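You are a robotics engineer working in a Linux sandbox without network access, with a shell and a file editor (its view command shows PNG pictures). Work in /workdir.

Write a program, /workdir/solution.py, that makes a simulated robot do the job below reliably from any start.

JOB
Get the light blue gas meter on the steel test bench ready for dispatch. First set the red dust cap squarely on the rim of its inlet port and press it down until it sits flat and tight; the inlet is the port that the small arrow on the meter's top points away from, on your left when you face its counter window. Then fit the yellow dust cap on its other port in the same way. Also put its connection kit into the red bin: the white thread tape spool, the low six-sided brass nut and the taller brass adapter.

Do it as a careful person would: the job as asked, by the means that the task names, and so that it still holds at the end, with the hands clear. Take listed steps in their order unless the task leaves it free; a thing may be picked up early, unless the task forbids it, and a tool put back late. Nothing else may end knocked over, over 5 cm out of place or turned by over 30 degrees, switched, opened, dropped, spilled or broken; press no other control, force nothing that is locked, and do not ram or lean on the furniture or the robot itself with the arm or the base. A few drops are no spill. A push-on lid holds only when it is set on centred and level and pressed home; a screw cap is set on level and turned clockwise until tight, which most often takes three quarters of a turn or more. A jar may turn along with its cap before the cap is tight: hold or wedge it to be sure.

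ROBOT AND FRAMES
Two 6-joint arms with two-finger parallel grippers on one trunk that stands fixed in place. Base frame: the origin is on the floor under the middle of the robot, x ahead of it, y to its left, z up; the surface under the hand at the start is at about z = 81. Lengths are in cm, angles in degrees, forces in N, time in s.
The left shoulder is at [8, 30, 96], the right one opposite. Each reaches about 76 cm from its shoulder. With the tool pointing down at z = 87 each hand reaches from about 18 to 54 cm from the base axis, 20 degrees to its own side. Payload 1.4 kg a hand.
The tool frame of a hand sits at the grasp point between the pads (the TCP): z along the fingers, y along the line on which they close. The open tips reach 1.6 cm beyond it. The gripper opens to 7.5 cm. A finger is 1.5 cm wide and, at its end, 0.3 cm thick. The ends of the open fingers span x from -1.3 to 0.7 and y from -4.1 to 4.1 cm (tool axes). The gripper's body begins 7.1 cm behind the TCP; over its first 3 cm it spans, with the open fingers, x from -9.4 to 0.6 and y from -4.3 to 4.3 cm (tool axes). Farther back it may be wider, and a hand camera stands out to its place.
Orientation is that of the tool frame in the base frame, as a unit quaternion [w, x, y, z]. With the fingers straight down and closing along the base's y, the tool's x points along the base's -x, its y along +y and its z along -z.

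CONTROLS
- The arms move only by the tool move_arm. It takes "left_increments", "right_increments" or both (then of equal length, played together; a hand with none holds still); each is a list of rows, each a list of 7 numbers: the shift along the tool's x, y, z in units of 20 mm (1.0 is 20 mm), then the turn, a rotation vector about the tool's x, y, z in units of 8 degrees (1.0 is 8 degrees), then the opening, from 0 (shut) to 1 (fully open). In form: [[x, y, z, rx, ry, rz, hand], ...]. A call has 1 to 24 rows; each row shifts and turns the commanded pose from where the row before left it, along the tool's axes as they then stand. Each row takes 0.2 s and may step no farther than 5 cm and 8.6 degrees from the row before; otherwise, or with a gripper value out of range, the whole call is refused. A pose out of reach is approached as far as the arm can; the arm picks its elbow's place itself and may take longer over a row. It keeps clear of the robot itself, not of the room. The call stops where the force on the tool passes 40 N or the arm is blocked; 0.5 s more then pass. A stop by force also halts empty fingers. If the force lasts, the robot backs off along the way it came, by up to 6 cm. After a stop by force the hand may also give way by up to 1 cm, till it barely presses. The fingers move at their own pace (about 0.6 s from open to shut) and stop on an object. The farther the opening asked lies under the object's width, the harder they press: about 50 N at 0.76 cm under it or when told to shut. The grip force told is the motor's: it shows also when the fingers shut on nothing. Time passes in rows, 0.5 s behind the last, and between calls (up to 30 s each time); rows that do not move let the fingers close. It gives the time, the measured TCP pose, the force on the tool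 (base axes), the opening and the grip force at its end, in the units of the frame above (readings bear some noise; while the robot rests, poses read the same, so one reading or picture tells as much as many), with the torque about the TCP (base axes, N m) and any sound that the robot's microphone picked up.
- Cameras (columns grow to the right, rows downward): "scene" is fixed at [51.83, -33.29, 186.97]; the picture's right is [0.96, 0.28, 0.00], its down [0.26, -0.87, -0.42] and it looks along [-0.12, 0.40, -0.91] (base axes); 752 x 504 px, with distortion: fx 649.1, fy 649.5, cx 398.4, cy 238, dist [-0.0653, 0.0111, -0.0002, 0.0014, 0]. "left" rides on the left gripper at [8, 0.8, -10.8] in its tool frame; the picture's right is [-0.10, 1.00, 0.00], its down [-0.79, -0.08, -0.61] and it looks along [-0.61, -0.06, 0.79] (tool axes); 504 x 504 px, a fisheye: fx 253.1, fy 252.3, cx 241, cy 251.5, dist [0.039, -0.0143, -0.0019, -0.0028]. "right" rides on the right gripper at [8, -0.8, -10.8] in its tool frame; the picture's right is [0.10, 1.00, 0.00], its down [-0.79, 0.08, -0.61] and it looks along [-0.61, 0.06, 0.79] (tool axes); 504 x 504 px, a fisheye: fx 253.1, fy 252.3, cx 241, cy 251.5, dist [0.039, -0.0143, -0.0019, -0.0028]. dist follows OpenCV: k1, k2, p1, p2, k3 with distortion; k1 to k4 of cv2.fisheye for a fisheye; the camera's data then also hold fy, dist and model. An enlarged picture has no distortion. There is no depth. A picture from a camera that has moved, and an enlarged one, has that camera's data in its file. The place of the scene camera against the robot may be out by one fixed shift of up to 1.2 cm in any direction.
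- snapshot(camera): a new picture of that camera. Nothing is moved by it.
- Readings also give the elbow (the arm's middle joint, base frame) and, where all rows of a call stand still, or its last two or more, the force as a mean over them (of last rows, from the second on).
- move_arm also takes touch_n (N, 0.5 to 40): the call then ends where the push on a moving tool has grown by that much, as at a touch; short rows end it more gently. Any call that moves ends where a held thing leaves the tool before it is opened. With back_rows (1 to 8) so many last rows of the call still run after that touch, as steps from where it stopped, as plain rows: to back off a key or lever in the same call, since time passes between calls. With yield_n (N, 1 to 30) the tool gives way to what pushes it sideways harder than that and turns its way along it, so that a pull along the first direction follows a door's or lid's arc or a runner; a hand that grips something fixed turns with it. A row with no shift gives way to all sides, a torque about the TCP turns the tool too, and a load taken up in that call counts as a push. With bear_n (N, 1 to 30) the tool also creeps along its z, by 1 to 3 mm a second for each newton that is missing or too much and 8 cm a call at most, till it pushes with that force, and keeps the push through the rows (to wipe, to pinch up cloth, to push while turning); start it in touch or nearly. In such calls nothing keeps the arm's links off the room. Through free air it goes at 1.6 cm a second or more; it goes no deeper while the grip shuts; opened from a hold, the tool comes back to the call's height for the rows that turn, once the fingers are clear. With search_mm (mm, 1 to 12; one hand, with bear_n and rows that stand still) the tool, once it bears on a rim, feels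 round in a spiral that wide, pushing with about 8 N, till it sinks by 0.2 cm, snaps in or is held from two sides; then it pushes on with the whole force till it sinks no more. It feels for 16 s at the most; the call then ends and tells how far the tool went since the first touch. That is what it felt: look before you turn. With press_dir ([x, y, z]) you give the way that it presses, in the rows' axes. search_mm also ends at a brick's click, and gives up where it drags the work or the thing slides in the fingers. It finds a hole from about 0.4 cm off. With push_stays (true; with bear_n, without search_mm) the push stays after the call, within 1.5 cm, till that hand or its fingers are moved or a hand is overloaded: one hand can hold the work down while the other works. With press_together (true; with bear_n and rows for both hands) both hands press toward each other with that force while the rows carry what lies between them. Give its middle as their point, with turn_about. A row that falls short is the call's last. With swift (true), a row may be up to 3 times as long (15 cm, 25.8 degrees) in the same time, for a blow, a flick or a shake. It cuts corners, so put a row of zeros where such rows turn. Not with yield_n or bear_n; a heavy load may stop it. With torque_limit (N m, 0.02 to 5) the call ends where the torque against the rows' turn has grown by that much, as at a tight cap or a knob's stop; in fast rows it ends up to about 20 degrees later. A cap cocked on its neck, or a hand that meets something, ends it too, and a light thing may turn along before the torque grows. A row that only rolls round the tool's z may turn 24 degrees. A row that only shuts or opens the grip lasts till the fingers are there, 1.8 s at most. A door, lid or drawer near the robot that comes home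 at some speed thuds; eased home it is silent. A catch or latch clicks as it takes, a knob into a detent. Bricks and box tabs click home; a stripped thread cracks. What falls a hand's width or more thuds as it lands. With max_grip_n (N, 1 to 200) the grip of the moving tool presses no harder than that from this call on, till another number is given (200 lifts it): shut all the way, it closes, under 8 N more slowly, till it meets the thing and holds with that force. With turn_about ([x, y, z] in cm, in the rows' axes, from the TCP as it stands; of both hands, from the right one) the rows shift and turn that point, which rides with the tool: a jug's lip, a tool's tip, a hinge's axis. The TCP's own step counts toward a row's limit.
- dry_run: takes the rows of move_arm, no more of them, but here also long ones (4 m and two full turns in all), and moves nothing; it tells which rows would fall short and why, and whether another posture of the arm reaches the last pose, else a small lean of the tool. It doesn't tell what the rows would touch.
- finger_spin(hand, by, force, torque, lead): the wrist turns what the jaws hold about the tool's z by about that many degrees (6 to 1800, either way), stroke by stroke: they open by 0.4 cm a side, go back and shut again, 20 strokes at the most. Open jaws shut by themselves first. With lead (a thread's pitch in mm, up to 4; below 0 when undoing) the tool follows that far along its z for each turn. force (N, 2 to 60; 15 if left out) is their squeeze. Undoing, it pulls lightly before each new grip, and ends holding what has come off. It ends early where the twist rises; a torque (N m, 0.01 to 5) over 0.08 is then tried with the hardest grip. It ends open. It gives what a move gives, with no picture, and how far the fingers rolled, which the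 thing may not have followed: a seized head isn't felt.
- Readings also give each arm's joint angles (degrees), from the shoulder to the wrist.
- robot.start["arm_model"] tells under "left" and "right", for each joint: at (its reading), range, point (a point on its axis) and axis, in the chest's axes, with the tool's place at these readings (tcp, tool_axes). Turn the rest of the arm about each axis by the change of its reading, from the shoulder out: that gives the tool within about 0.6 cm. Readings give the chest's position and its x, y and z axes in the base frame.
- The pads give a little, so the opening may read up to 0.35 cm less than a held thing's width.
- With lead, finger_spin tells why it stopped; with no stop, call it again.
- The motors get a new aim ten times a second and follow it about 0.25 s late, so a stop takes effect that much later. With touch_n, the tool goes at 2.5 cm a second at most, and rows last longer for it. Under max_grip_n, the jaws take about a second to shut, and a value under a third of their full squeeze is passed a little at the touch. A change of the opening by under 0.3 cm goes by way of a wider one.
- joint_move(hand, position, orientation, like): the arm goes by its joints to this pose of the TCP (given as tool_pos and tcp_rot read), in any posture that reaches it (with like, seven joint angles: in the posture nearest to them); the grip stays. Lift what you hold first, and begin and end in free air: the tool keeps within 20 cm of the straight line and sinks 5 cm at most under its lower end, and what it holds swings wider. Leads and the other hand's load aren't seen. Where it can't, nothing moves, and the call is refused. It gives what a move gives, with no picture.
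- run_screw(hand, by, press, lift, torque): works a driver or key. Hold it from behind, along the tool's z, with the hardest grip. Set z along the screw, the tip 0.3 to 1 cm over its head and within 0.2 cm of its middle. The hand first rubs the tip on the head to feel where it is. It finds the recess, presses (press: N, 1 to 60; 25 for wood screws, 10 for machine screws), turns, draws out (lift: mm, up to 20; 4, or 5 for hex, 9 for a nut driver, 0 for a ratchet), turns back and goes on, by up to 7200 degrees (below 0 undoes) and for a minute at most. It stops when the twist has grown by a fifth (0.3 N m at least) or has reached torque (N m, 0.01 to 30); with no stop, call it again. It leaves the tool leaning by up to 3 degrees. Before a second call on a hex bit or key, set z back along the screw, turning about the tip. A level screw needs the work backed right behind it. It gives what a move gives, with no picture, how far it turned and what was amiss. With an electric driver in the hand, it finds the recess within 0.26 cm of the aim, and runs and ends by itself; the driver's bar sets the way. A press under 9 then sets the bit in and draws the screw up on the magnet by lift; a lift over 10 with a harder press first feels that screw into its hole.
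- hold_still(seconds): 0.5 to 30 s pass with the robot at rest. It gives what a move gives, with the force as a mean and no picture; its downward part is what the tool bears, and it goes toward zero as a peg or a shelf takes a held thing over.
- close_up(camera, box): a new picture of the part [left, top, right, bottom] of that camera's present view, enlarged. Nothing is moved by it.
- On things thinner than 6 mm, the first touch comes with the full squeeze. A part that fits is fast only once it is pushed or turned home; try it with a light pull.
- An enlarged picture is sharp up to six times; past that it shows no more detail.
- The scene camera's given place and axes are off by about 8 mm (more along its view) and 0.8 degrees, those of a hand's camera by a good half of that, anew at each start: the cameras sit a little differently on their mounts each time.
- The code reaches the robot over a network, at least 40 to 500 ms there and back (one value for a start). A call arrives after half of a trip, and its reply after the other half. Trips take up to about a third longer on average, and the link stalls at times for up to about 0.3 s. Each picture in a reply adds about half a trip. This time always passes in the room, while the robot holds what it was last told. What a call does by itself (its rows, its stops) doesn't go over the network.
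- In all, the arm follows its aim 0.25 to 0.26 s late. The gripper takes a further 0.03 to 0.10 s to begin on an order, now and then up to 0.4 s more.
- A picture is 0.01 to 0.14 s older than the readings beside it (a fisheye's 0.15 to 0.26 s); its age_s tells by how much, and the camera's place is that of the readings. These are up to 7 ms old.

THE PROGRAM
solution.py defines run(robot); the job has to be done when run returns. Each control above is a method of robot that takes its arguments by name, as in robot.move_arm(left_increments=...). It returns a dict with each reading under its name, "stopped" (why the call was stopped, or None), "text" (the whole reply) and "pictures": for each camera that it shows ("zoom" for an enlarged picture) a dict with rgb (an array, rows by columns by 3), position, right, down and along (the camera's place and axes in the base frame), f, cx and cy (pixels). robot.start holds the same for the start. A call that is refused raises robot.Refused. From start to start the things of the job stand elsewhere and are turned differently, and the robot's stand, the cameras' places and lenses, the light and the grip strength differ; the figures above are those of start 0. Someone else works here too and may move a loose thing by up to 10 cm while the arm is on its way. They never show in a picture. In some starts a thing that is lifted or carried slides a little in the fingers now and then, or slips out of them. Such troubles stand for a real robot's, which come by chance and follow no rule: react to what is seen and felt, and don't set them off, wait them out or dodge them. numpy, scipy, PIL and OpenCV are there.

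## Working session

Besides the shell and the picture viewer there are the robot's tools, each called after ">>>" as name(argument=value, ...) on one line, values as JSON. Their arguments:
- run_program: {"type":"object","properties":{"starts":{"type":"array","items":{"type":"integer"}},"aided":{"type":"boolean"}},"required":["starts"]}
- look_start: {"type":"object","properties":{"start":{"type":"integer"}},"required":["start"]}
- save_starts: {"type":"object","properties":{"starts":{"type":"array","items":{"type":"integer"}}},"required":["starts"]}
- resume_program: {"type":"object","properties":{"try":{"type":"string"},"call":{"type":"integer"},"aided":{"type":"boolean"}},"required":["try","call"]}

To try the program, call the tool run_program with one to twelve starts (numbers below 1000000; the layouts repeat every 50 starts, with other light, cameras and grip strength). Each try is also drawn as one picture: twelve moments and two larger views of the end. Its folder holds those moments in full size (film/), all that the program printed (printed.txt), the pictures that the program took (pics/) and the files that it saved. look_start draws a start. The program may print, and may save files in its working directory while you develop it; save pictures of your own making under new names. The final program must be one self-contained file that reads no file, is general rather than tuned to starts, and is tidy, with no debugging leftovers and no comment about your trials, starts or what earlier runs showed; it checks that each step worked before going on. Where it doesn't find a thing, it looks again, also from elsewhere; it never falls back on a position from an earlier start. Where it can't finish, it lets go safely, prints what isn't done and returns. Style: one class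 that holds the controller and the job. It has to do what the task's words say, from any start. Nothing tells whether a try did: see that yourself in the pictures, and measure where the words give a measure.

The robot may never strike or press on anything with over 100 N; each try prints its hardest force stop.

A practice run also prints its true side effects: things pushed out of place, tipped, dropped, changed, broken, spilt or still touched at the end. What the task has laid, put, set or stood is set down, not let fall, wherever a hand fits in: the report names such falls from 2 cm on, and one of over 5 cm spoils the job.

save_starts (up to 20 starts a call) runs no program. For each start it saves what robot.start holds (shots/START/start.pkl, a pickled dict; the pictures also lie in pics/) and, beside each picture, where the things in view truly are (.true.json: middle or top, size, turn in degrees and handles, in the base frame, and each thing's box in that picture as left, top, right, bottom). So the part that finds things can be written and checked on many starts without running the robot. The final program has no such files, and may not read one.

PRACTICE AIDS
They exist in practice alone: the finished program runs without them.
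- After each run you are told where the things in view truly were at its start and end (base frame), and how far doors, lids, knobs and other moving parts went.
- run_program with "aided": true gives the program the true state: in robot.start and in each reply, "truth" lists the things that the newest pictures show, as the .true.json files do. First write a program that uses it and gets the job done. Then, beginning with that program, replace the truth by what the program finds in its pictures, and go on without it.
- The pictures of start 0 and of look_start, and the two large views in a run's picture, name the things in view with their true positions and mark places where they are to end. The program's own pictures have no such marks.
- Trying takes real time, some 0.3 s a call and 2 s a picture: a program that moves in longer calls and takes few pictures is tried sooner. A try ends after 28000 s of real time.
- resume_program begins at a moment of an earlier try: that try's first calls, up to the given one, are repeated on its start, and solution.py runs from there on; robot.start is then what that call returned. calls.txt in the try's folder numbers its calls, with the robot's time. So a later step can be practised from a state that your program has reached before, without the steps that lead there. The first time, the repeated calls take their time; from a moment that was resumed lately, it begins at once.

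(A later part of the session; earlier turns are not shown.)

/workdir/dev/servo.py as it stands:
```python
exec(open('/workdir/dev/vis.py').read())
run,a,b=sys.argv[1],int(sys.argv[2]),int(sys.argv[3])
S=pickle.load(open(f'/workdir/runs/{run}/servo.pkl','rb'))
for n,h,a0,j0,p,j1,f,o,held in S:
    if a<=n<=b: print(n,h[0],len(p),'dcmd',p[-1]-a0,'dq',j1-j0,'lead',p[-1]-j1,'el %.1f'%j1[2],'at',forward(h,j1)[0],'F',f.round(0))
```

>>> run_program(starts=[9,10,15,16,17,18,19], aided=true)

```text
start 9: the program ran to its end; ended at 393 s after 231 calls; force stops 0; side effects: none; picture: runs/022_start9/film.png
truly, at the start (base frame, cm): gas meter middle [53.6, 2.7, 95.0], turned -106.0 degrees; thread tape middle [50.7, 20.2, 81.7], turned -171.0 degrees; flat-cell bin middle [63.1, 29.6, 85.0], turned 180.0 degrees; union nut middle [49.7, 32.6, 81.9], turned -63.0 degrees; brass adapter middle [57.0, 56.4, 83.0], turned -54.0 degrees; dust cap middle [51.0, -32.0, 81.8], turned -90.0 degrees; dust cap middle [53.0, -26.0, 81.8], turned -90.0 degrees; clamp button middle [44.6, 42.5, 76.7], slid to -0.0 (shut 0.0, open 0.4); left flap latch middle [46.4, 36.8, 58.4], slid to 0.0 (shut 0.0, open 2.0); flow nozzle middle [74.0, 28.9, 83.1], turned -70.0 degrees; flow nozzle middle [74.5, 35.9, 83.1], turned -90.0 degrees; jack knob middle [74.5, -23.0, 85.2], turned to 1079.3 degrees (shut 0.0, open 1080.0); worn gasket middle [73.5, 18.9, 81.1], turned -90.0 degrees; blanking cap middle [75.0, -42.0, 81.3], turned -90.0 degrees; pipe clamp middle [74.9, -51.2, 81.7], turned 110.0 degrees
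truly, at the end (base frame, cm): gas meter middle [53.6, 2.7, 95.0], turned -106.0 degrees; thread tape middle [64.5, 30.8, 82.1], turned -132.0 degrees; flat-cell bin middle [63.1, 29.6, 85.0], turned 180.0 degrees; union nut middle [64.1, 31.4, 83.8], turned -88.0 degrees; brass adapter middle [61.2, 26.5, 83.4], turned -84.0 degrees; clamp button middle [44.6, 42.5, 76.7], slid to -0.0 (shut 0.0, open 0.4)
truly, parts that move: clamp button slides from 0 (shut) to 4 (open) mm: -0 at the start, -0 to -0 on the way, -0 at the end; left flap latch slides from 0 (shut) to 20 (open) mm: 0 at the start, 0 to 0 on the way, 0 at the end; jack knob turns from 0 (shut) to 1080 (open) degrees: 1079.3 at the start, 1079.3 to 1079.3 on the way, 1079.3 at the end; pipe sealing head slides from 0 (shut) to 9 (open) mm: 3.3 at the start, 3.3 to 3.3 on the way, 3.3 at the end; pick-up head turns from 0 (shut) to 50 (open) degrees: 0 at the start, 0 to 0 on the way, 0 at the end; jack plate slides from 0 (shut) to 24 (open) mm: 24 at the start, 24 to 24 on the way, 24 at the end; jack link turns from -10 (shut) to 1 (open) degrees: -0 at the start, -0 to -0 on the way, -0 at the end; jack link turns from -10 (shut) to 1 (open) degrees: -0 at the start, -0 to -0 on the way, -0 at the end
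The meter is capped and its kit is in the bin.

start 10: the program ran to its end; ended at 678 s after 360 calls; force stops 0; side effects: none; picture: runs/022_start10/film.png
truly, at the start (base frame, cm): gas meter middle [63.7, -10.3, 95.0], turned -92.0 degrees; thread tape middle [51.7, 5.6, 81.7], turned 10.0 degrees; flat-cell bin middle [62.4, 18.6, 85.0], turned -179.0 degrees; union nut middle [52.9, 17.7, 81.9], turned -86.0 degrees; brass adapter middle [48.2, 31.0, 83.0], turned -125.0 degrees; dust cap middle [51.0, -32.0, 81.8], turned -90.0 degrees; dust cap middle [53.0, -26.0, 81.8], turned -90.0 degrees; clamp button middle [44.6, 42.5, 76.7], slid to -0.0 (shut 0.0, open 0.4); left flap latch middle [46.4, 36.8, 58.4], slid to 0.0 (shut 0.0, open 2.0); flow nozzle middle [74.5, 25.8, 83.1], turned -90.0 degrees; jack knob middle [74.5, -23.0, 85.2], turned to 1079.3 degrees (shut 0.0, open 1080.0); flow nozzle middle [74.0, 18.8, 83.1], turned -70.0 degrees; blanking cap middle [75.0, -42.0, 81.3], turned -90.0 degrees; worn gasket middle [73.5, 8.8, 81.1], turned -90.0 degrees; gasket middle [75.0, -11.2, 81.1], turned -90.0 degrees; pipe clamp middle [74.9, -51.2, 81.7], turned 110.0 degrees
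truly, at the end (base frame, cm): gas meter middle [63.7, -10.3, 95.0], turned -92.0 degrees; thread tape middle [63.9, 19.9, 82.1], turned 43.0 degrees; flat-cell bin middle [62.4, 18.6, 85.0], turned -179.0 degrees; union nut middle [63.8, 20.1, 83.8], turned -87.0 degrees; brass adapter middle [61.0, 15.4, 83.4], turned -130.0 degrees; clamp button middle [44.6, 42.5, 76.7], slid to -0.0 (shut 0.0, open 0.4)
truly, parts that move: clamp button slides from 0 (shut) to 4 (open) mm: -0 at the start, -0 to -0 on the way, -0 at the end; left flap latch slides from 0 (shut) to 20 (open) mm: 0 at the start, 0 to 0 on the way, 0 at the end; jack knob turns from 0 (shut) to 1080 (open) degrees: 1079.3 at the start, 1079.3 to 1079.3 on the way, 1079.3 at the end; pipe sealing head slides from 0 (shut) to 9 (open) mm: 3.3 at the start, 3.3 to 3.3 on the way, 3.3 at the end; jack plate slides from 0 (shut) to 24 (open) mm: 24 at the start, 24 to 24 on the way, 24 at the end; jack link turns from -10 (shut) to 1 (open) degrees: -0 at the start, -0 to -0 on the way, -0 at the end; jack link turns from -10 (shut) to 1 (open) degrees: -0 at the start, -0 to -0 on the way, -0 at the end; jack link turns from -10 (shut) to 1 (open) degrees: -0 at the start, -0 to -0 on the way, -0 at the end
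red cap: the cap does not slip over the inlet
The meter is capped and its kit is in the bin.

start 15: the program ran to its end; ended at 413 s after 252 calls; force stops 0; side effects: none; picture: runs/022_start15/film.png
truly, at the start (base frame, cm): gas meter middle [51.8, 0.8, 95.0], turned -158.0 degrees; thread tape middle [46.4, 22.0, 81.7], turned 93.0 degrees; flat-cell bin middle [59.0, 23.5, 85.0], turned 0.0 degrees; union nut middle [49.2, 32.9, 81.9], turned 15.0 degrees; brass adapter middle [53.6, 50.4, 83.0], turned -122.0 degrees; dust cap middle [46.0, -32.0, 81.8], turned -90.0 degrees; dust cap middle [48.0, -26.0, 81.8], turned -90.0 degrees; clamp button middle [39.6, 42.5, 76.7], slid to -0.0 (shut 0.0, open 0.4); flow nozzle middle [69.0, 27.5, 83.1], turned -70.0 degrees; jack knob middle [69.5, -23.0, 85.2], turned to 1079.3 degrees (shut 0.0, open 1080.0); flow nozzle middle [69.5, 34.5, 83.1], turned -90.0 degrees; left flap latch middle [41.4, 36.8, 58.4], slid to 0.0 (shut 0.0, open 2.0); worn gasket middle [68.5, 17.5, 81.1], turned -90.0 degrees; blanking cap middle [70.0, -42.0, 81.3], turned -90.0 degrees; jack plate middle [82.0, -23.0, 89.7], slid to 2.4 (shut 0.0, open 2.4); clamp ram middle [79.0, 46.5, 94.5], slid to 0.0 (shut -0.1, open 3.4)
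truly, at the end (base frame, cm): gas meter middle [51.9, 0.8, 95.0], turned -158.0 degrees; thread tape middle [60.7, 21.9, 82.1], turned 97.0 degrees; flat-cell bin middle [59.0, 23.5, 85.0], turned 0.0 degrees; union nut middle [60.5, 22.3, 83.8], turned 29.0 degrees; brass adapter middle [57.4, 27.1, 83.4], turned -147.0 degrees; clamp button middle [39.6, 42.5, 76.7], slid to -0.0 (shut 0.0, open 0.4)
truly, parts that move: clamp button slides from 0 (shut) to 4 (open) mm: -0 at the start, -0 to -0 on the way, -0 at the end; jack knob turns from 0 (shut) to 1080 (open) degrees: 1079.3 at the start, 1079.3 to 1079.3 on the way, 1079.3 at the end; left flap latch slides from 0 (shut) to 20 (open) mm: 0 at the start, 0 to 0 on the way, 0 at the end; jack plate slides from 0 (shut) to 24 (open) mm: 24 at the start, 24 to 24 on the way, 24 at the end; clamp ram slides from -1 (shut) to 34 (open) mm: 0 at the start, 0 to 0 on the way, 0 at the end; jack link turns from -10 (shut) to 1 (open) degrees: -0 at the start, -0 to -0 on the way, -0 at the end; jack link turns from -10 (shut) to 1 (open) degrees: -0 at the start, -0 to -0 on the way, -0 at the end; jack link turns from -10 (shut) to 1 (open) degrees: -0 at the start, -0 to -0 on the way, -0 at the end
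The meter is capped and its kit is in the bin.

start 16: the program ran to its end; ended at 505 s after 293 calls; force stops 0; side effects: none; picture: runs/022_start16/film.png
truly, at the start (base frame, cm): gas meter middle [49.4, -10.6, 95.0], turned -12.0 degrees; thread tape middle [46.6, 6.3, 81.7], turned -3.0 degrees; flat-cell bin middle [59.0, 16.4, 85.0], turned 0.0 degrees; union nut middle [46.1, 21.9, 81.9], turned -141.0 degrees; brass adapter middle [58.8, 39.9, 83.0], turned -163.0 degrees; dust cap middle [46.0, -32.0, 81.8], turned -90.0 degrees; dust cap middle [48.0, -26.0, 81.8], turned -90.0 degrees; clamp button middle [39.6, 42.5, 76.7], slid to -0.0 (shut 0.0, open 0.4); flow nozzle middle [69.5, 27.4, 83.1], turned -90.0 degrees; jack knob middle [69.5, -23.0, 85.2], turned to 1079.3 degrees (shut 0.0, open 1080.0); left flap latch middle [41.4, 36.8, 58.4], slid to 0.0 (shut 0.0, open 2.0); flow nozzle middle [69.0, 20.4, 83.1], turned -70.0 degrees; blanking cap middle [70.0, -42.0, 81.3], turned -90.0 degrees; worn gasket middle [68.5, 10.4, 81.1], turned -90.0 degrees; pipe clamp middle [69.9, -51.2, 81.7], turned 110.0 degrees; gasket middle [70.0, -9.6, 81.1], turned -90.0 degrees
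truly, at the end (base frame, cm): gas meter middle [49.4, -10.6, 95.0], turned -12.0 degrees; thread tape middle [59.8, 18.1, 82.1], turned 60.0 degrees; flat-cell bin middle [58.3, 20.0, 85.0], turned -3.0 degrees; union nut middle [60.1, 17.9, 83.8], turned -158.0 degrees; brass adapter middle [57.4, 22.5, 83.4], turned 178.0 degrees; clamp button middle [39.6, 42.5, 76.7], slid to -0.0 (shut 0.0, open 0.4); left flap latch middle [41.4, 36.8, 58.4], slid to 0.0 (shut 0.0, open 2.0); dust cap middle [43.3, -7.8, 108.5], turned -135.0 degrees
truly, parts that move: clamp button slides from 0 (shut) to 4 (open) mm: -0 at the start, -0 to -0 on the way, -0 at the end; jack knob turns from 0 (shut) to 1080 (open) degrees: 1079.3 at the start, 1079.3 to 1079.3 on the way, 1079.3 at the end; left flap latch slides from 0 (shut) to 20 (open) mm: 0 at the start, 0 to 0 on the way, 0 at the end; jack link turns from -10 (shut) to 1 (open) degrees: -0 at the start, -0 to -0 on the way, -0 at the end; jack link turns from -10 (shut) to 1 (open) degrees: -0 at the start, -0 to -0 on the way, -0 at the end; jack plate slides from 0 (shut) to 24 (open) mm: 24 at the start, 24 to 24 on the way, 24 at the end; jack link turns from -10 (shut) to 1 (open) degrees: -0 at the start, -0 to -0 on the way, -0 at the end; jack link turns from -10 (shut) to 1 (open) degrees: -0 at the start, -0 to -0 on the way, -0 at the end
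adapter: something is in the way of the adapter
The meter is capped and its kit is in the bin.

start 17: the program ran to its end; ended at 386 s after 207 calls; force stops 0; side effects: none; picture: runs/022_start17/film.png
truly, at the start (base frame, cm): gas meter middle [55.5, -4.7, 95.0], turned 52.0 degrees; thread tape middle [49.0, 16.1, 81.7], turned 42.0 degrees; flat-cell bin middle [60.2, 20.0, 85.0], turned 0.0 degrees; union nut middle [50.2, 29.1, 81.9], turned 92.0 degrees; brass adapter middle [52.8, 41.7, 83.0], turned 165.0 degrees; dust cap middle [51.0, -32.0, 81.8], turned -90.0 degrees; dust cap middle [53.0, -26.0, 81.8], turned -90.0 degrees; clamp button middle [44.6, 42.5, 76.7], slid to -0.0 (shut 0.0, open 0.4); flow nozzle middle [70.7, 31.0, 83.1], turned -90.0 degrees; flow nozzle middle [70.2, 24.0, 83.1], turned -70.0 degrees; left flap latch middle [46.4, 36.8, 58.4], slid to 0.0 (shut 0.0, open 2.0); worn gasket middle [69.7, 14.0, 81.1], turned -90.0 degrees; jack knob middle [74.5, -23.0, 85.2], turned to 1079.3 degrees (shut 0.0, open 1080.0); blanking cap middle [75.0, -42.0, 81.3], turned -90.0 degrees; gasket middle [71.2, -6.0, 81.1], turned -90.0 degrees; pipe clamp middle [74.9, -51.2, 81.7], turned 110.0 degrees
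truly, at the end (base frame, cm): gas meter middle [57.1, -11.2, 95.0], turned 51.0 degrees; thread tape middle [62.0, 18.7, 82.1], turned 47.0 degrees; flat-cell bin middle [60.2, 20.0, 85.0], turned 0.0 degrees; union nut middle [61.6, 18.2, 83.8], turned 92.0 degrees; brass adapter middle [58.4, 22.3, 83.4], turned 149.0 degrees; clamp button middle [44.6, 42.5, 76.7], slid to -0.0 (shut 0.0, open 0.4); dust cap middle [51.9, -15.3, 108.5], turned -142.0 degrees
truly, parts that move: clamp button slides from 0 (shut) to 4 (open) mm: -0 at the start, -0 to -0 on the way, -0 at the end; left flap latch slides from 0 (shut) to 20 (open) mm: 0 at the start, 0 to 0 on the way, 0 at the end; jack knob turns from 0 (shut) to 1080 (open) degrees: 1079.3 at the start, 1079.3 to 1079.3 on the way, 1079.3 at the end; pipe sealing head slides from 0 (shut) to 9 (open) mm: 3.3 at the start, 3.3 to 3.3 on the way, 3.3 at the end; pick-up head turns from 0 (shut) to 50 (open) degrees: 0 at the start, 0 to 0 on the way, 0 at the end; jack plate slides from 0 (shut) to 24 (open) mm: 24 at the start, 24 to 24 on the way, 24 at the end; jack link turns from -10 (shut) to 1 (open) degrees: -0 at the start, -0 to -0 on the way, -0 at the end; jack link turns from -10 (shut) to 1 (open) degrees: -0 at the start, -0 to -0 on the way, -0 at the end
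The meter is capped and its kit is in the bin.

start 18: the program ran to its end; ended at 683 s after 372 calls; force stops 1, the hardest at 40 N; side effects: none; picture: runs/022_start18/film.png
truly, at the start (base frame, cm): gas meter middle [57.0, -17.6, 95.0], turned 180.0 degrees; thread tape middle [51.8, 6.4, 81.7], turned 35.0 degrees; flat-cell bin middle [64.0, 7.1, 85.0], turned -3.0 degrees; union nut middle [61.8, 27.2, 81.9], turned -176.0 degrees; brass adapter middle [49.4, 23.8, 83.0], turned 107.0 degrees; clamp button middle [44.6, 37.5, 76.7], slid to -0.0 (shut 0.0, open 0.4); dust cap middle [51.0, -37.0, 81.8], turned -90.0 degrees; dust cap middle [53.0, -31.0, 81.8], turned -90.0 degrees; left flap latch middle [46.4, 31.8, 58.4], slid to 0.0 (shut 0.0, open 2.0); flow nozzle middle [74.5, 19.3, 83.1], turned -90.0 degrees; flow nozzle middle [74.0, 12.3, 83.1], turned -70.0 degrees; jack knob middle [74.5, -28.0, 85.2], turned to 1079.3 degrees (shut 0.0, open 1080.0); worn gasket middle [73.5, 2.3, 81.1], turned -90.0 degrees
truly, at the end (base frame, cm): gas meter middle [57.0, -17.6, 95.0], turned 180.0 degrees; thread tape middle [64.3, 5.2, 82.1], turned 40.0 degrees; flat-cell bin middle [63.8, 7.1, 85.0], turned -3.0 degrees; union nut middle [65.4, 8.6, 83.3], turned -163.0 degrees; brass adapter middle [61.9, 11.2, 83.4], turned 95.0 degrees; clamp button middle [44.6, 37.5, 76.7], slid to -0.0 (shut 0.0, open 0.4); dust cap middle [50.5, -19.1, 108.5], turned -67.0 degrees
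truly, parts that move: clamp button slides from 0 (shut) to 4 (open) mm: -0 at the start, -0 to -0 on the way, -0 at the end; left flap latch slides from 0 (shut) to 20 (open) mm: 0 at the start, 0 to 0 on the way, 0 at the end; jack knob turns from 0 (shut) to 1080 (open) degrees: 1079.3 at the start, 1079.3 to 1079.3 on the way, 1079.3 at the end; pipe sealing head slides from 0 (shut) to 9 (open) mm: 3.3 at the start, 3.3 to 3.3 on the way, 3.3 at the end; jack plate slides from 0 (shut) to 24 (open) mm: 24 at the start, 24 to 24 on the way, 24 at the end; jack link turns from -10 (shut) to 1 (open) degrees: -0 at the start, -0 to -0 on the way, -0 at the end; jack link turns from -10 (shut) to 1 (open) degrees: -0 at the start, -0 to -0 on the way, -0 at the end; jack link turns from -10 (shut) to 1 (open) degrees: -0 at the start, -0 to -0 on the way, -0 at the end
red cap: stopped in row 1 (right hand): the force on the tool passed its limit at 40 N (the readings are from after the stop); the commanded pose is now the measured one
adapter: there is no room for the hand at the bin
adapter: the adapter is no longer where it was
The meter is capped and its kit is in the bin.

start 19: the program ran to its end; ended at 418 s after 221 calls; force stops 0; side effects: none; picture: runs/022_start19/film.png
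truly, at the start (base frame, cm): gas meter middle [56.7, -2.2, 95.0], turned 44.0 degrees; thread tape middle [51.8, 45.2, 81.7], turned 102.0 degrees; flat-cell bin middle [64.0, 31.2, 85.0], turned 0.0 degrees; union nut middle [62.1, 45.3, 81.9], turned -29.0 degrees; brass adapter middle [47.6, 57.2, 83.0], turned 29.0 degrees; dust cap middle [51.0, -27.0, 81.8], turned -90.0 degrees; dust cap middle [53.0, -21.0, 81.8], turned -90.0 degrees; clamp button middle [44.6, 47.5, 76.7], slid to -0.0 (shut 0.0, open 0.4); left flap latch middle [46.4, 41.8, 58.4], slid to 0.0 (shut 0.0, open 2.0); worn gasket middle [73.5, 25.2, 81.1], turned -90.0 degrees; flow nozzle middle [74.0, 35.2, 83.1], turned -70.0 degrees; blanking cap middle [75.0, -37.0, 81.3], turned -90.0 degrees; jack knob middle [74.5, -18.0, 85.2], turned to 1079.3 degrees (shut 0.0, open 1080.0); flow nozzle middle [74.5, 42.2, 83.1], turned -90.0 degrees; pipe clamp middle [74.9, -46.2, 81.7], turned 110.0 degrees; gasket middle [75.0, 5.2, 81.1], turned -90.0 degrees
truly, at the end (base frame, cm): gas meter middle [56.7, -2.2, 95.0], turned 44.0 degrees; thread tape middle [65.4, 29.7, 82.1], turned 101.0 degrees; flat-cell bin middle [64.0, 31.2, 85.0], turned 0.0 degrees; union nut middle [65.3, 30.0, 83.8], turned -2.0 degrees; brass adapter middle [63.7, 35.2, 83.4], turned 14.0 degrees; clamp button middle [44.6, 47.5, 76.7], slid to -0.0 (shut 0.0, open 0.4)
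truly, parts that move: clamp button slides from 0 (shut) to 4 (open) mm: -0 at the start, -0 to -0 on the way, -0 at the end; left flap latch slides from 0 (shut) to 20 (open) mm: 0 at the start, 0 to 0 on the way, 0 at the end; jack knob turns from 0 (shut) to 1080 (open) degrees: 1079.3 at the start, 1079.3 to 1079.3 on the way, 1079.3 at the end; right flap latch slides from 0 (shut) to 20 (open) mm: 0 at the start, 0 to 0 on the way, 0 at the end; pipe sealing head slides from 0 (shut) to 9 (open) mm: 3.3 at the start, 3.3 to 3.3 on the way, 3.3 at the end; pick-up head turns from 0 (shut) to 50 (open) degrees: 0 at the start, 0 to 0 on the way, 0 at the end; jack plate slides from 0 (shut) to 24 (open) mm: 24 at the start, 24 to 24 on the way, 24 at the end; jack link turns from -10 (shut) to 1 (open) degrees: -0 at the start, -0 to -0 on the way, -0 at the end
The meter is capped and its kit is in the bin.
```

```bash
cd /workdir; grep -n "40 N" -B22 -A6 runs/022_start18/log.txt | grep -v "skew\|scene" | cut -c1-190
```

```text
26-[32 48]   fit#12 yellow cap hand [ 51.3 -35.3  81.8] y-0 ln [-2.  1.] sup 0.83 err [0.3 1.7 0.8] ty-90 tt0
28-[33 48]   fit#13 red cap hand [ 52.9 -30.1  81.7] y-0 ln [-1.  0.] sup 0.85 err [-0.1  0.9  0.7] ty-90 tt0
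30-[34 48] edge 45.423917873959994
31-[34 48] == fetch_cap right red cap right
32-[34 48] == pick right red cap
33-[34 48]   best red cap score 0.76 [ 52.6  -30.9   83.34] [0. 0. 1.]
34-[36 58] travel r at [ 52.4 -31.1  89.5] tilt 49 hd 75 op 6.93
35-[37 58]   fit#15 red cap hand [ 54.1 -31.3  81.9] y0 ln [1. 4.] sup 0.82 err [ 1.1 -0.3  0.9] ty-90 tt0
37-[37 58]   best red cap score 0.76 [ 53.5  -31.96  83.53] [0. 0. 1.]
38-[38 60]   creep 1 r at [ 53.6 -32.   86.7] tilt 50 hd 70 op 6.93 miss [ 0.13 -0.    0.2 ] lead [-0.2  0.6  0.4 -0.3 -0.5  0.2]
39-[39 62]   creep 1 r at [ 53.5 -31.9  83.6] tilt 50 hd 70 op 6.93 miss [0.02 0.02 0.06] lead [-0.2  0.7  0.3 -0.2  0.  -0.1]
40-[40 64] fingers r at [ 53.4 -32.   83.4] tilt 50 hd 70 op 4.19
41-[41 66]   creep 1 r at [ 53.2 -31.9  88.8] tilt 50 hd 70 op 4.19 miss [-0.2   0.07 -0.59] lead [-0.2 -1.4  0.2 -0.5 -0.   0. ]
42-[41 66]   best bench score 2.16 [ 49.76 -43.71  83.18] [0. 0. 1.]
43-[43 74] travel r at [ 49.7 -43.7  91.7] tilt 49 hd -20 op 4.19
44-[43 74] == put right
45-[44 75]   creep 1 r at [ 49.8 -43.7  92.2] tilt 50 hd -20 op 4.19 miss [0.   0.01 0.03] lead [ 0.1 -0.7  0.   0.   0.4  0.5]
46-[45 77]   creep 1 r at [ 49.7 -43.8  86.2] tilt 50 hd -21 op 4.19 miss [-0.07 -0.1   0.03] lead [ 0.2  0.6 -0.  -0.1  0.2  0.5]
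47-[48 80]   creep 3 r at [ 50.1 -43.7  83.4] tilt 51 hd -21 op 4.19 miss [ 0.35 -0.    0.57] lead [ 0.1  2.2  0.4  1.3 -0.4  0.2]
48:red cap: stopped in row 1 (right hand): the force on the tool passed its limit at 40 N (the readings are from after the stop); the commanded pose is now the measured one
49-[49 81] == get_clear
50-[50 83] fingers r at [ 50.2 -43.9  83.6] tilt 52 hd -21 op 6.63
51-[51 85]   creep 1 r at [ 50.1 -43.6  89.2] tilt 51 hd -20 op 6.63 miss [-0.11  0.22 -0.37] lead [ 0.1 -0.8 -0.7  0.3  0.1  0.3]
52-[51 85] == fit_cap red cap inlet
53-[51 85] == locate meter right
54-[53 93] travel r at [ 48.8 -18.1 118.2] tilt 47 hd 13 op 6.63
```

```bash
cd /workdir; grep -n "does not slip" -B52 runs/022_start10/log.txt | grep -v "skew\|scene" | cut -c1-170
```

```text
65-[61 114] == seat right inlet
66-[61 114] == locate meter right
67-[63 124] travel r at [ 56.8 -12.9 117.5] tilt 62 hd 18 op 4.19
68-[64 124]   fit#19 meter hand [ 65.5 -10.  105.8] y-90 ln [-1. -2.] sup 0.82 err [0.2 0.3 0.2] ty-92 tt0
70-[64 124]      arrow 0.43
71-[65 124]   fit#20 red cap hand [ 57.2 -12.7 116.1] y17 ln [ 4. -9.] sup 0.74 err [0.  0.  0.7] ty-139 tt11
72-[65 124]   grip [1.05 0.11 1.14] [-0.95 -0.02 -0.32]
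73-[65 124]   best inlet score 1.91 [ 64.88  -3.79 111.11] [-0.6  -0.05  1.  ]
74-[66 130] travel r at [ 63.2  -4.1 113.8] tilt 72 hd 7 op 4.19
75-[67 130]   fit#21 port hand [ 65.5  -3.6 106. ] y-90 ln [ 0. -0.] sup 0.48 err [0.  0.2 0.4] ty-92 tt0
77-[70 135]   creep 3 r at [ 64.9  -3.7 111.6] tilt 72 hd 6 op 4.19 miss [0.02 0.1  0.09] lead [ 0.2 -1.1  0.2 -0.3 -0.  -0.2]
78-[71 135]   fit#22 red cap hand [ 65.6  -3.6 110.3] y5 ln [-0.  0.] sup 0.71 err [-0.2  0.1  0.6] ty-151 tt2
79-[71 135]   grip [1.03 0.08 1.17] [-0.94 -0.03 -0.33]
80-[72 135]   fit#23 port hand [ 65.2  -3.7 106.1] y-90 ln [-0.  0.] sup 0.49 err [-0.3  0.2  0.5] ty-92 tt0
82-[80 147]   creep 8 r at [ 64.4  -3.6 111.4] tilt 72 hd 7 op 4.19 miss [-0.13  0.13  0.29] lead [ 0.1 -0.7  0.  -0.6  0.3 -0.2]
83-[83 151]   creep 3 r at [ 64.6  -3.8 110.7] tilt 73 hd 6 op 4.19 miss [ 0.11 -0.02  0.54] lead [-0.1 -0.2  0.5  1.5 -0.2  0.1]
84-[86 154]   creep 3 r at [ 64.2  -4.  110.7] tilt 73 hd 6 op 4.19 miss [-0.04 -0.17  0.57] lead [ 0.   0.5 -0.6  2.7  0.5  0. ]
85-[89 157]   creep 3 r at [ 64.1  -3.6 110.6] tilt 73 hd 7 op 4.19 miss [0.04 0.17 0.49] lead [ 0.2  1.8 -0.1  2.3 -0.  -0.3]
86-[90 159]   creep 1 r at [ 64.1  -3.6 112.5] tilt 73 hd 7 op 4.19 miss [-0.06  0.04  0.37] lead [ 0.3  0.6  0.  -0.2 -0.1 -0.1]
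87-[92 161]   creep 2 r at [ 64.7  -3.7 111.5] tilt 72 hd 7 op 4.19 miss [ 0.03  0.11 -0.06] lead [-0.2  0.7 -0.3  0.6 -0.  -0. ]
88-[93 161]   fit#24 red cap hand [ 65.4  -3.6 110.2] y5 ln [ 0. -0.] sup 0.72 err [-0.  -0.2  0.5] ty-151 tt2
89-[93 161]   grip [1.04 0.08 1.15] [-0.95 -0.02 -0.32]
90-[94 161]   fit#25 port hand [ 65.3  -3.9 106. ] y-90 ln [-0. -0.] sup 0.47 err [-0.2 -0.1  0.4] ty-92 tt0
92-[102 173]   creep 8 r at [ 64.9  -3.9 110.9] tilt 72 hd 7 op 4.19 miss [ 0.02  0.12 -0.16] lead [ 0.2  0.4  0.8 -0.5  0.1  0.1]
93-[105 177]   creep 3 r at [ 65.   -4.1 110.7] tilt 73 hd 6 op 4.19 miss [ 0.13 -0.12  0.6 ] lead [-0.2 -0.2  1.   1.8  0.4 -0.1]
94-[108 180]   creep 3 r at [ 64.8  -3.9 110.6] tilt 74 hd 6 op 4.19 miss [0.12 0.14 0.53] lead [ 0.1  1.6 -0.6  3.3 -0.2 -0.1]
95-[111 183]   creep 3 r at [ 64.6  -4.1 110.6] tilt 73 hd 6 op 4.19 miss [ 0.19 -0.04  0.48] lead [-0.   0.9  0.8  2.5  0.1  0.1]
96-[112 185]   creep 1 r at [ 64.6  -4.3 112.1] tilt 74 hd 6 op 4.19 miss [-0.01 -0.16  0.01] lead [-0.1  1.  -0.9  0.3  0.2  0. ]
97-[113 186]   creep 1 r at [ 64.4  -4.  111.5] tilt 72 hd 7 op 4.19 miss [0.   0.02 0.  ] lead [ 0.2  0.8 -0.4 -0.  -0.2 -0.2]
98-[114 186]   fit#26 red cap hand [ 65.1  -3.9 110.2] y5 ln [ 0. -0.] sup 0.83 err [-0.1  0.2  0.5] ty-151 tt2
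99-[114 186]   grip [1.03 0.08 1.17] [-0.95 -0.02 -0.33]
100-[115 186]   fit#27 port hand [ 65.3  -3.6 106. ] y-90 ln [0. 0.] sup 0.48 err [-0.2  0.3  0.4] ty-92 tt0
102-[123 198]   creep 8 r at [ 64.4  -3.6 111.1] tilt 72 hd 6 op 4.19 miss [-0.02  0.08  0.04] lead [ 0.1 -0.4 -0.7  0.3  0.5 -0.2]
103-[126 201]   creep 3 r at [ 64.5  -3.8 110.7] tilt 73 hd 6 op 4.19 miss [ 0.15 -0.04  0.58] lead [-0.1  1.2  0.6  2.  -0.   0. ]
104-[129 204]   creep 3 r at [ 64.3  -3.7 110.7] tilt 73 hd 6 op 4.19 miss [0.09 0.04 0.59] lead [ 0.2  1.   1.1  2.  -0.   0. ]
105-[132 208]   creep 3 r at [ 64.   -3.7 110.7] tilt 73 hd 7 op 4.19 miss [0.01 0.04 0.6 ] lead [ 0.3  0.2  0.2  3.1  0.5 -0.1]
106-[133 209]   creep 1 r at [ 64.   -3.8 112.1] tilt 73 hd 6 op 4.19 miss [-0.02 -0.13 -0.04] lead [ 0.1  1.2 -1.7  1.   0.2 -0. ]
107-[135 212]   creep 2 r at [ 65.   -3.6 111.6] tilt 72 hd 7 op 4.19 miss [-0.    0.1   0.11] lead [-0.1  1.8 -2.6  1.5 -0.   0.3]
108-[136 212]   fit#28 red cap hand [ 65.7  -3.5 110.3] y5 ln [-0.  0.] sup 0.73 err [ 0.  -0.2  0.5] ty-150 tt2
109-[136 212]   grip [1.04 0.08 1.15] [-0.95 -0.02 -0.32]
110-[137 212]   fit#29 port hand [ 65.4  -3.9 106. ] y-90 ln [-0.  0.] sup 0.52 err [-0.1 -0.   0.4] ty-92 tt0
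112-[138 216]   creep 1 r at [ 65.2  -4.  111.1] tilt 71 hd 6 op 4.19 miss [ 0.05 -0.01  0.05] lead [-0.1 -0.4  0.1 -0.3  0.  -0.2]
113-[141 220]   creep 3 r at [ 65.1  -3.9 110.6] tilt 73 hd 7 op 4.19 miss [0.01 0.1  0.51] lead [ 0.1  1.6  0.1  2.1  0.1 -0.2]
114-[144 223]   creep 3 r at [ 65.   -3.9 110.6] tilt 73 hd 6 op 4.19 miss [0.12 0.13 0.57] lead [ 0.2  0.6  0.6  3.   0.2 -0.2]
115-[147 227]   creep 3 r at [ 64.8  -4.1 110.6] tilt 73 hd 6 op 4.19 miss [ 0.11 -0.07  0.54] lead [ 0.   1.7 -0.2  2.8 -0.1 -0.1]
116-[148 228]   creep 1 r at [ 64.8  -4.2 112. ] tilt 74 hd 6 op 4.19 miss [-0.04 -0.13 -0.12] lead [ 0.   1.6 -2.1  1.2  0.1 -0.1]
117:red cap: the cap does not slip over the inlet
```

```bash
cd /workdir; python dev/servo.py 022_start18 44 51; for r in runs/01[678]_start* runs/022_start*; do awk -v r=$r '/== seat/{s=1;n=0;c=0} s&&/ port hand/{n++} s&&/creep.*op 4\./{c++} s&&(/fingers/||/^[a-z]/){printf "%d/%d ", n-1,c; s=0} END{printf "| "}' $r/log.txt; done; echo; grep -n "in the way" -B16 -A22 runs/022_start16/log.txt | grep -v "skew\|scene" | cut -c1-170
```

```text
44 r 1 dcmd [ 0.09 -0.75  0.15 -0.18  0.31  0.36] dq [ 0.1  -0.83  0.3  -0.4   0.27  0.26] lead [ 0.09 -0.68  0.01  0.05  0.35  0.46] el 121.0 at [ 49.76 -43.7   92.21] F [ 5. -3. -3.]
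45 r 7 dcmd [ -0.     9.25   5.96 -13.85   0.04   0.1 ] dq [ -0.11   7.96   5.98 -13.74   0.15   0.07] lead [ 0.19  0.62 -0.02 -0.06  0.24  0.49] el 127.0 at [ 49.69 -43.81  86.21] F [-2.  0.  3.]
46 r 4 dcmd [ 0.11  5.74  1.98 -7.75 -0.55  0.03] dq [ 0.16  5.03  1.67 -7.64 -0.1   0.24] lead [ 0.14  1.33  0.28 -0.17 -0.22  0.27] el 128.7 at [ 50.08 -43.74  83.57] F [-2.  0.  4.]
47 r 1 dcmd [-0.37  0.57  0.22  0.03  0.01 -0.02] dq [-0.23  0.13  0.25 -0.69 -0.01  0.05] lead [-0.    1.77  0.26  0.54 -0.19  0.19] el 128.9 at [ 50.05 -43.92  83.53] F [-2.  2.  6.]
48 r 1 dcmd [ 0.41  0.63  0.27  0.31 -0.11 -0.02] dq [ 0.32  0.15  0.15 -0.41  0.14 -0.01] lead [ 0.09  2.24  0.37  1.26 -0.44  0.18] el 129.1 at [ 50.11 -43.71  83.45] F [-2.  1.  9.]
49 r 4 dcmd [0. 0. 0. 0. 0. 0.] dq [-0.05  0.02 -0.11 -0.34  0.22  0.11] lead [ 0.14  2.23  0.48  1.61 -0.66  0.07] el 129.0 at [ 50.24 -43.85  83.6 ] F [ 0. -0. -0.]
50 r 4 dcmd [0. 0. 0. 0. 0. 0.] dq [-0.11  0.01  0.12 -0.22 -0.31 -0.2 ] lead [ 0.11 -0.01 -0.12  0.22  0.31  0.2 ] el 129.1 at [ 50.23 -43.86  83.59] F [-0. -1.  0.]
51 r 7 dcmd [  0.09 -10.13  -4.77  14.02  -0.52   0.24] dq [ 0.09 -9.31 -4.17 13.95 -0.34  0.11] lead [ 0.11 -0.84 -0.72  0.3   0.13  0.33] el 124.9 at [ 50.12 -43.64  89.22] F [ 0. -1. -2.]
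1/6 1/4 | 1/6 1/5 | 2/12 1/4 | 1/6 1/4 1/4 0/0 | 1/4 1/6 | 1/5 1/6 | 1/6 1/6 | 3/16 1/6 | 1/4 1/4 | 1/4 1/4 | 1/4 1/6 | 2/10 1/4 | 1/6 1/6 | -1/0 1/6 1/6 | 1/6 1/6 | 1/6 1/6 | 3/16 1/6 | 4/24 1/5 1/5 | 2/12 1/4 | 1/4 3/16 | 1/4 1/4 | 3/18 1/4 | 1/4 1/4 | 1/5 1/6 | 
254-[234 382]   creep 3 l at [58.4 40.1 86.1] tilt 22 hd 15 op 4.76 miss [0.06 0.06 0.04] lead [ 0.6  2.3 -7.2  6.8  1.9  0.4]
255-[235 384] fingers l at [58.3 40.1 86.1] tilt 22 hd 15 op 2.08
256-[236 386]   creep 1 l at [57.3 39.9 90.3] tilt 20 hd 15 op 2.08 miss [-0.98 -0.14 -1.74] lead [  0.7   4.6 -13.1   9.2   1.9   0.4]
257-[236 386] == locate bin left
258-[237 389] travel l at [ 53.6  17.4 101.8] tilt 28 hd -14 op 2.08
259-[238 389]   fit#57 bin hand [58.8 16.3 82.1] y1 ln [-1.  2.] sup 0.65 err [-0.2 -0.1  1.1] ty0 tt0
260-[238 389]      lip 0.50
261-[238 389]   best bin score 1.03 [56.79 18.56 86.92] [0. 0. 1.]
262-[239 394] travel l at [55.8 18.7 96.8] tilt 24 hd -1 op 2.08
263-[240 394]   fit#58 bin hand [58.9 16.5 81.9] y2 ln [-1.  2.] sup 0.67 err [-0.1  0.1  0.9] ty0 tt0
264-[240 394]      lip 0.50
265-[240 394]   best bin score 1.03 [56.91 18.71 86.66] [0. 0. 1.]
266-[240 394] == put left
267-[243 401]   creep 3 l at [56.6 18.7 94.9] tilt 22 hd 0 op 2.08 miss [-0.34 -0.01 -0.77] lead [  0.4   9.5 -20.2  12.3   1.1   0. ]
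268-[246 405]   creep 3 l at [57.2 18.5 89.7] tilt 21 hd -0 op 2.08 miss [ 0.29 -0.17  0.08] lead [  0.4   5.5 -13.4   9.    0.7   0. ]
269-[249 409]   creep 3 l at [58.3 18.5 87.9] tilt 22 hd 0 op 2.08 miss [ 1.41 -0.2   1.52] lead [  0.3   6.3 -11.8   8.7   0.7   0.4]
270:adapter: something is in the way of the adapter
271-[249 409] == get_clear
272-[250 412]   creep 1 l at [57.7 18.7 92. ] tilt 21 hd 0 op 2.08 miss [-0.58  0.16 -1.9 ] lead [  0.2   9.9 -22.4  13.6   0.7   0.5]
273-[250 412]   best bench score 1.00 [48.62 39.94 86.26] [0. 0. 1.]
274-[252 419] travel l at [48.  40.2 93.6] tilt 23 hd 15 op 2.08
275-[252 419] == put left
276-[254 422]   creep 2 l at [48.6 39.9 95.3] tilt 22 hd 15 op 2.08 miss [-0.06 -0.01  0.05] lead [ 1.7  3.9 -8.4  6.3  2.6  1. ]
277-[256 424]   creep 2 l at [48.8 40.  89.2] tilt 21 hd 15 op 2.08 miss [ 0.16  0.1  -0.06] lead [ 1.2  1.4 -5.8  5.9  2.4  0.8]
278-[259 428]   creep 3 l at [48.8 40.  86. ] tilt 22 hd 15 op 2.08 miss [0.16 0.05 0.05] lead [ 1.   0.8 -4.7  6.4  1.8  0.5]
279-[260 429] fingers l at [48.8 40.  86. ] tilt 22 hd 15 op 3.01
280-[261 432]   creep 1 l at [47.4 40.  96. ] tilt 21 hd 15 op 3.01 miss [-1.27  0.06 -0.24] lead [ 1.4  3.1 -8.7  7.1  1.8  0.9]
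281-[261 432] == stow adapter
282-[261 432] == locate bin left
283-[262 436] travel l at [ 53.8  17.4 103.4] tilt 30 hd -14 op 3.01
284-[263 436]   fit#59 bin hand [57.1 19.7 82.8] y-2 ln [-1. -0.] sup 0.62 err [-1.2 -0.3  1.8] ty-3 tt0
285-[263 436]      lip 0.48
286-[263 436] == locate adapter
287-[265 444] travel l at [44.9 38.7 95.3] tilt 27 hd 13 op 3.01
288-[266 444]   fit#60 adapter hand [49.1 40.3 81.8] y48 ln [-0. -0.] sup 0.83 err [-0.2  0.5  0.8] ty-162 tt0
290-[266 444] == pick left adapter
291-[266 444]   best adapter score 2.00 [48.8  40.22 86.22] [0. 0. 1.]
292-[267 452] travel l at [48.3 40.4 91.5] tilt 20 hd 14 op 4.83
```

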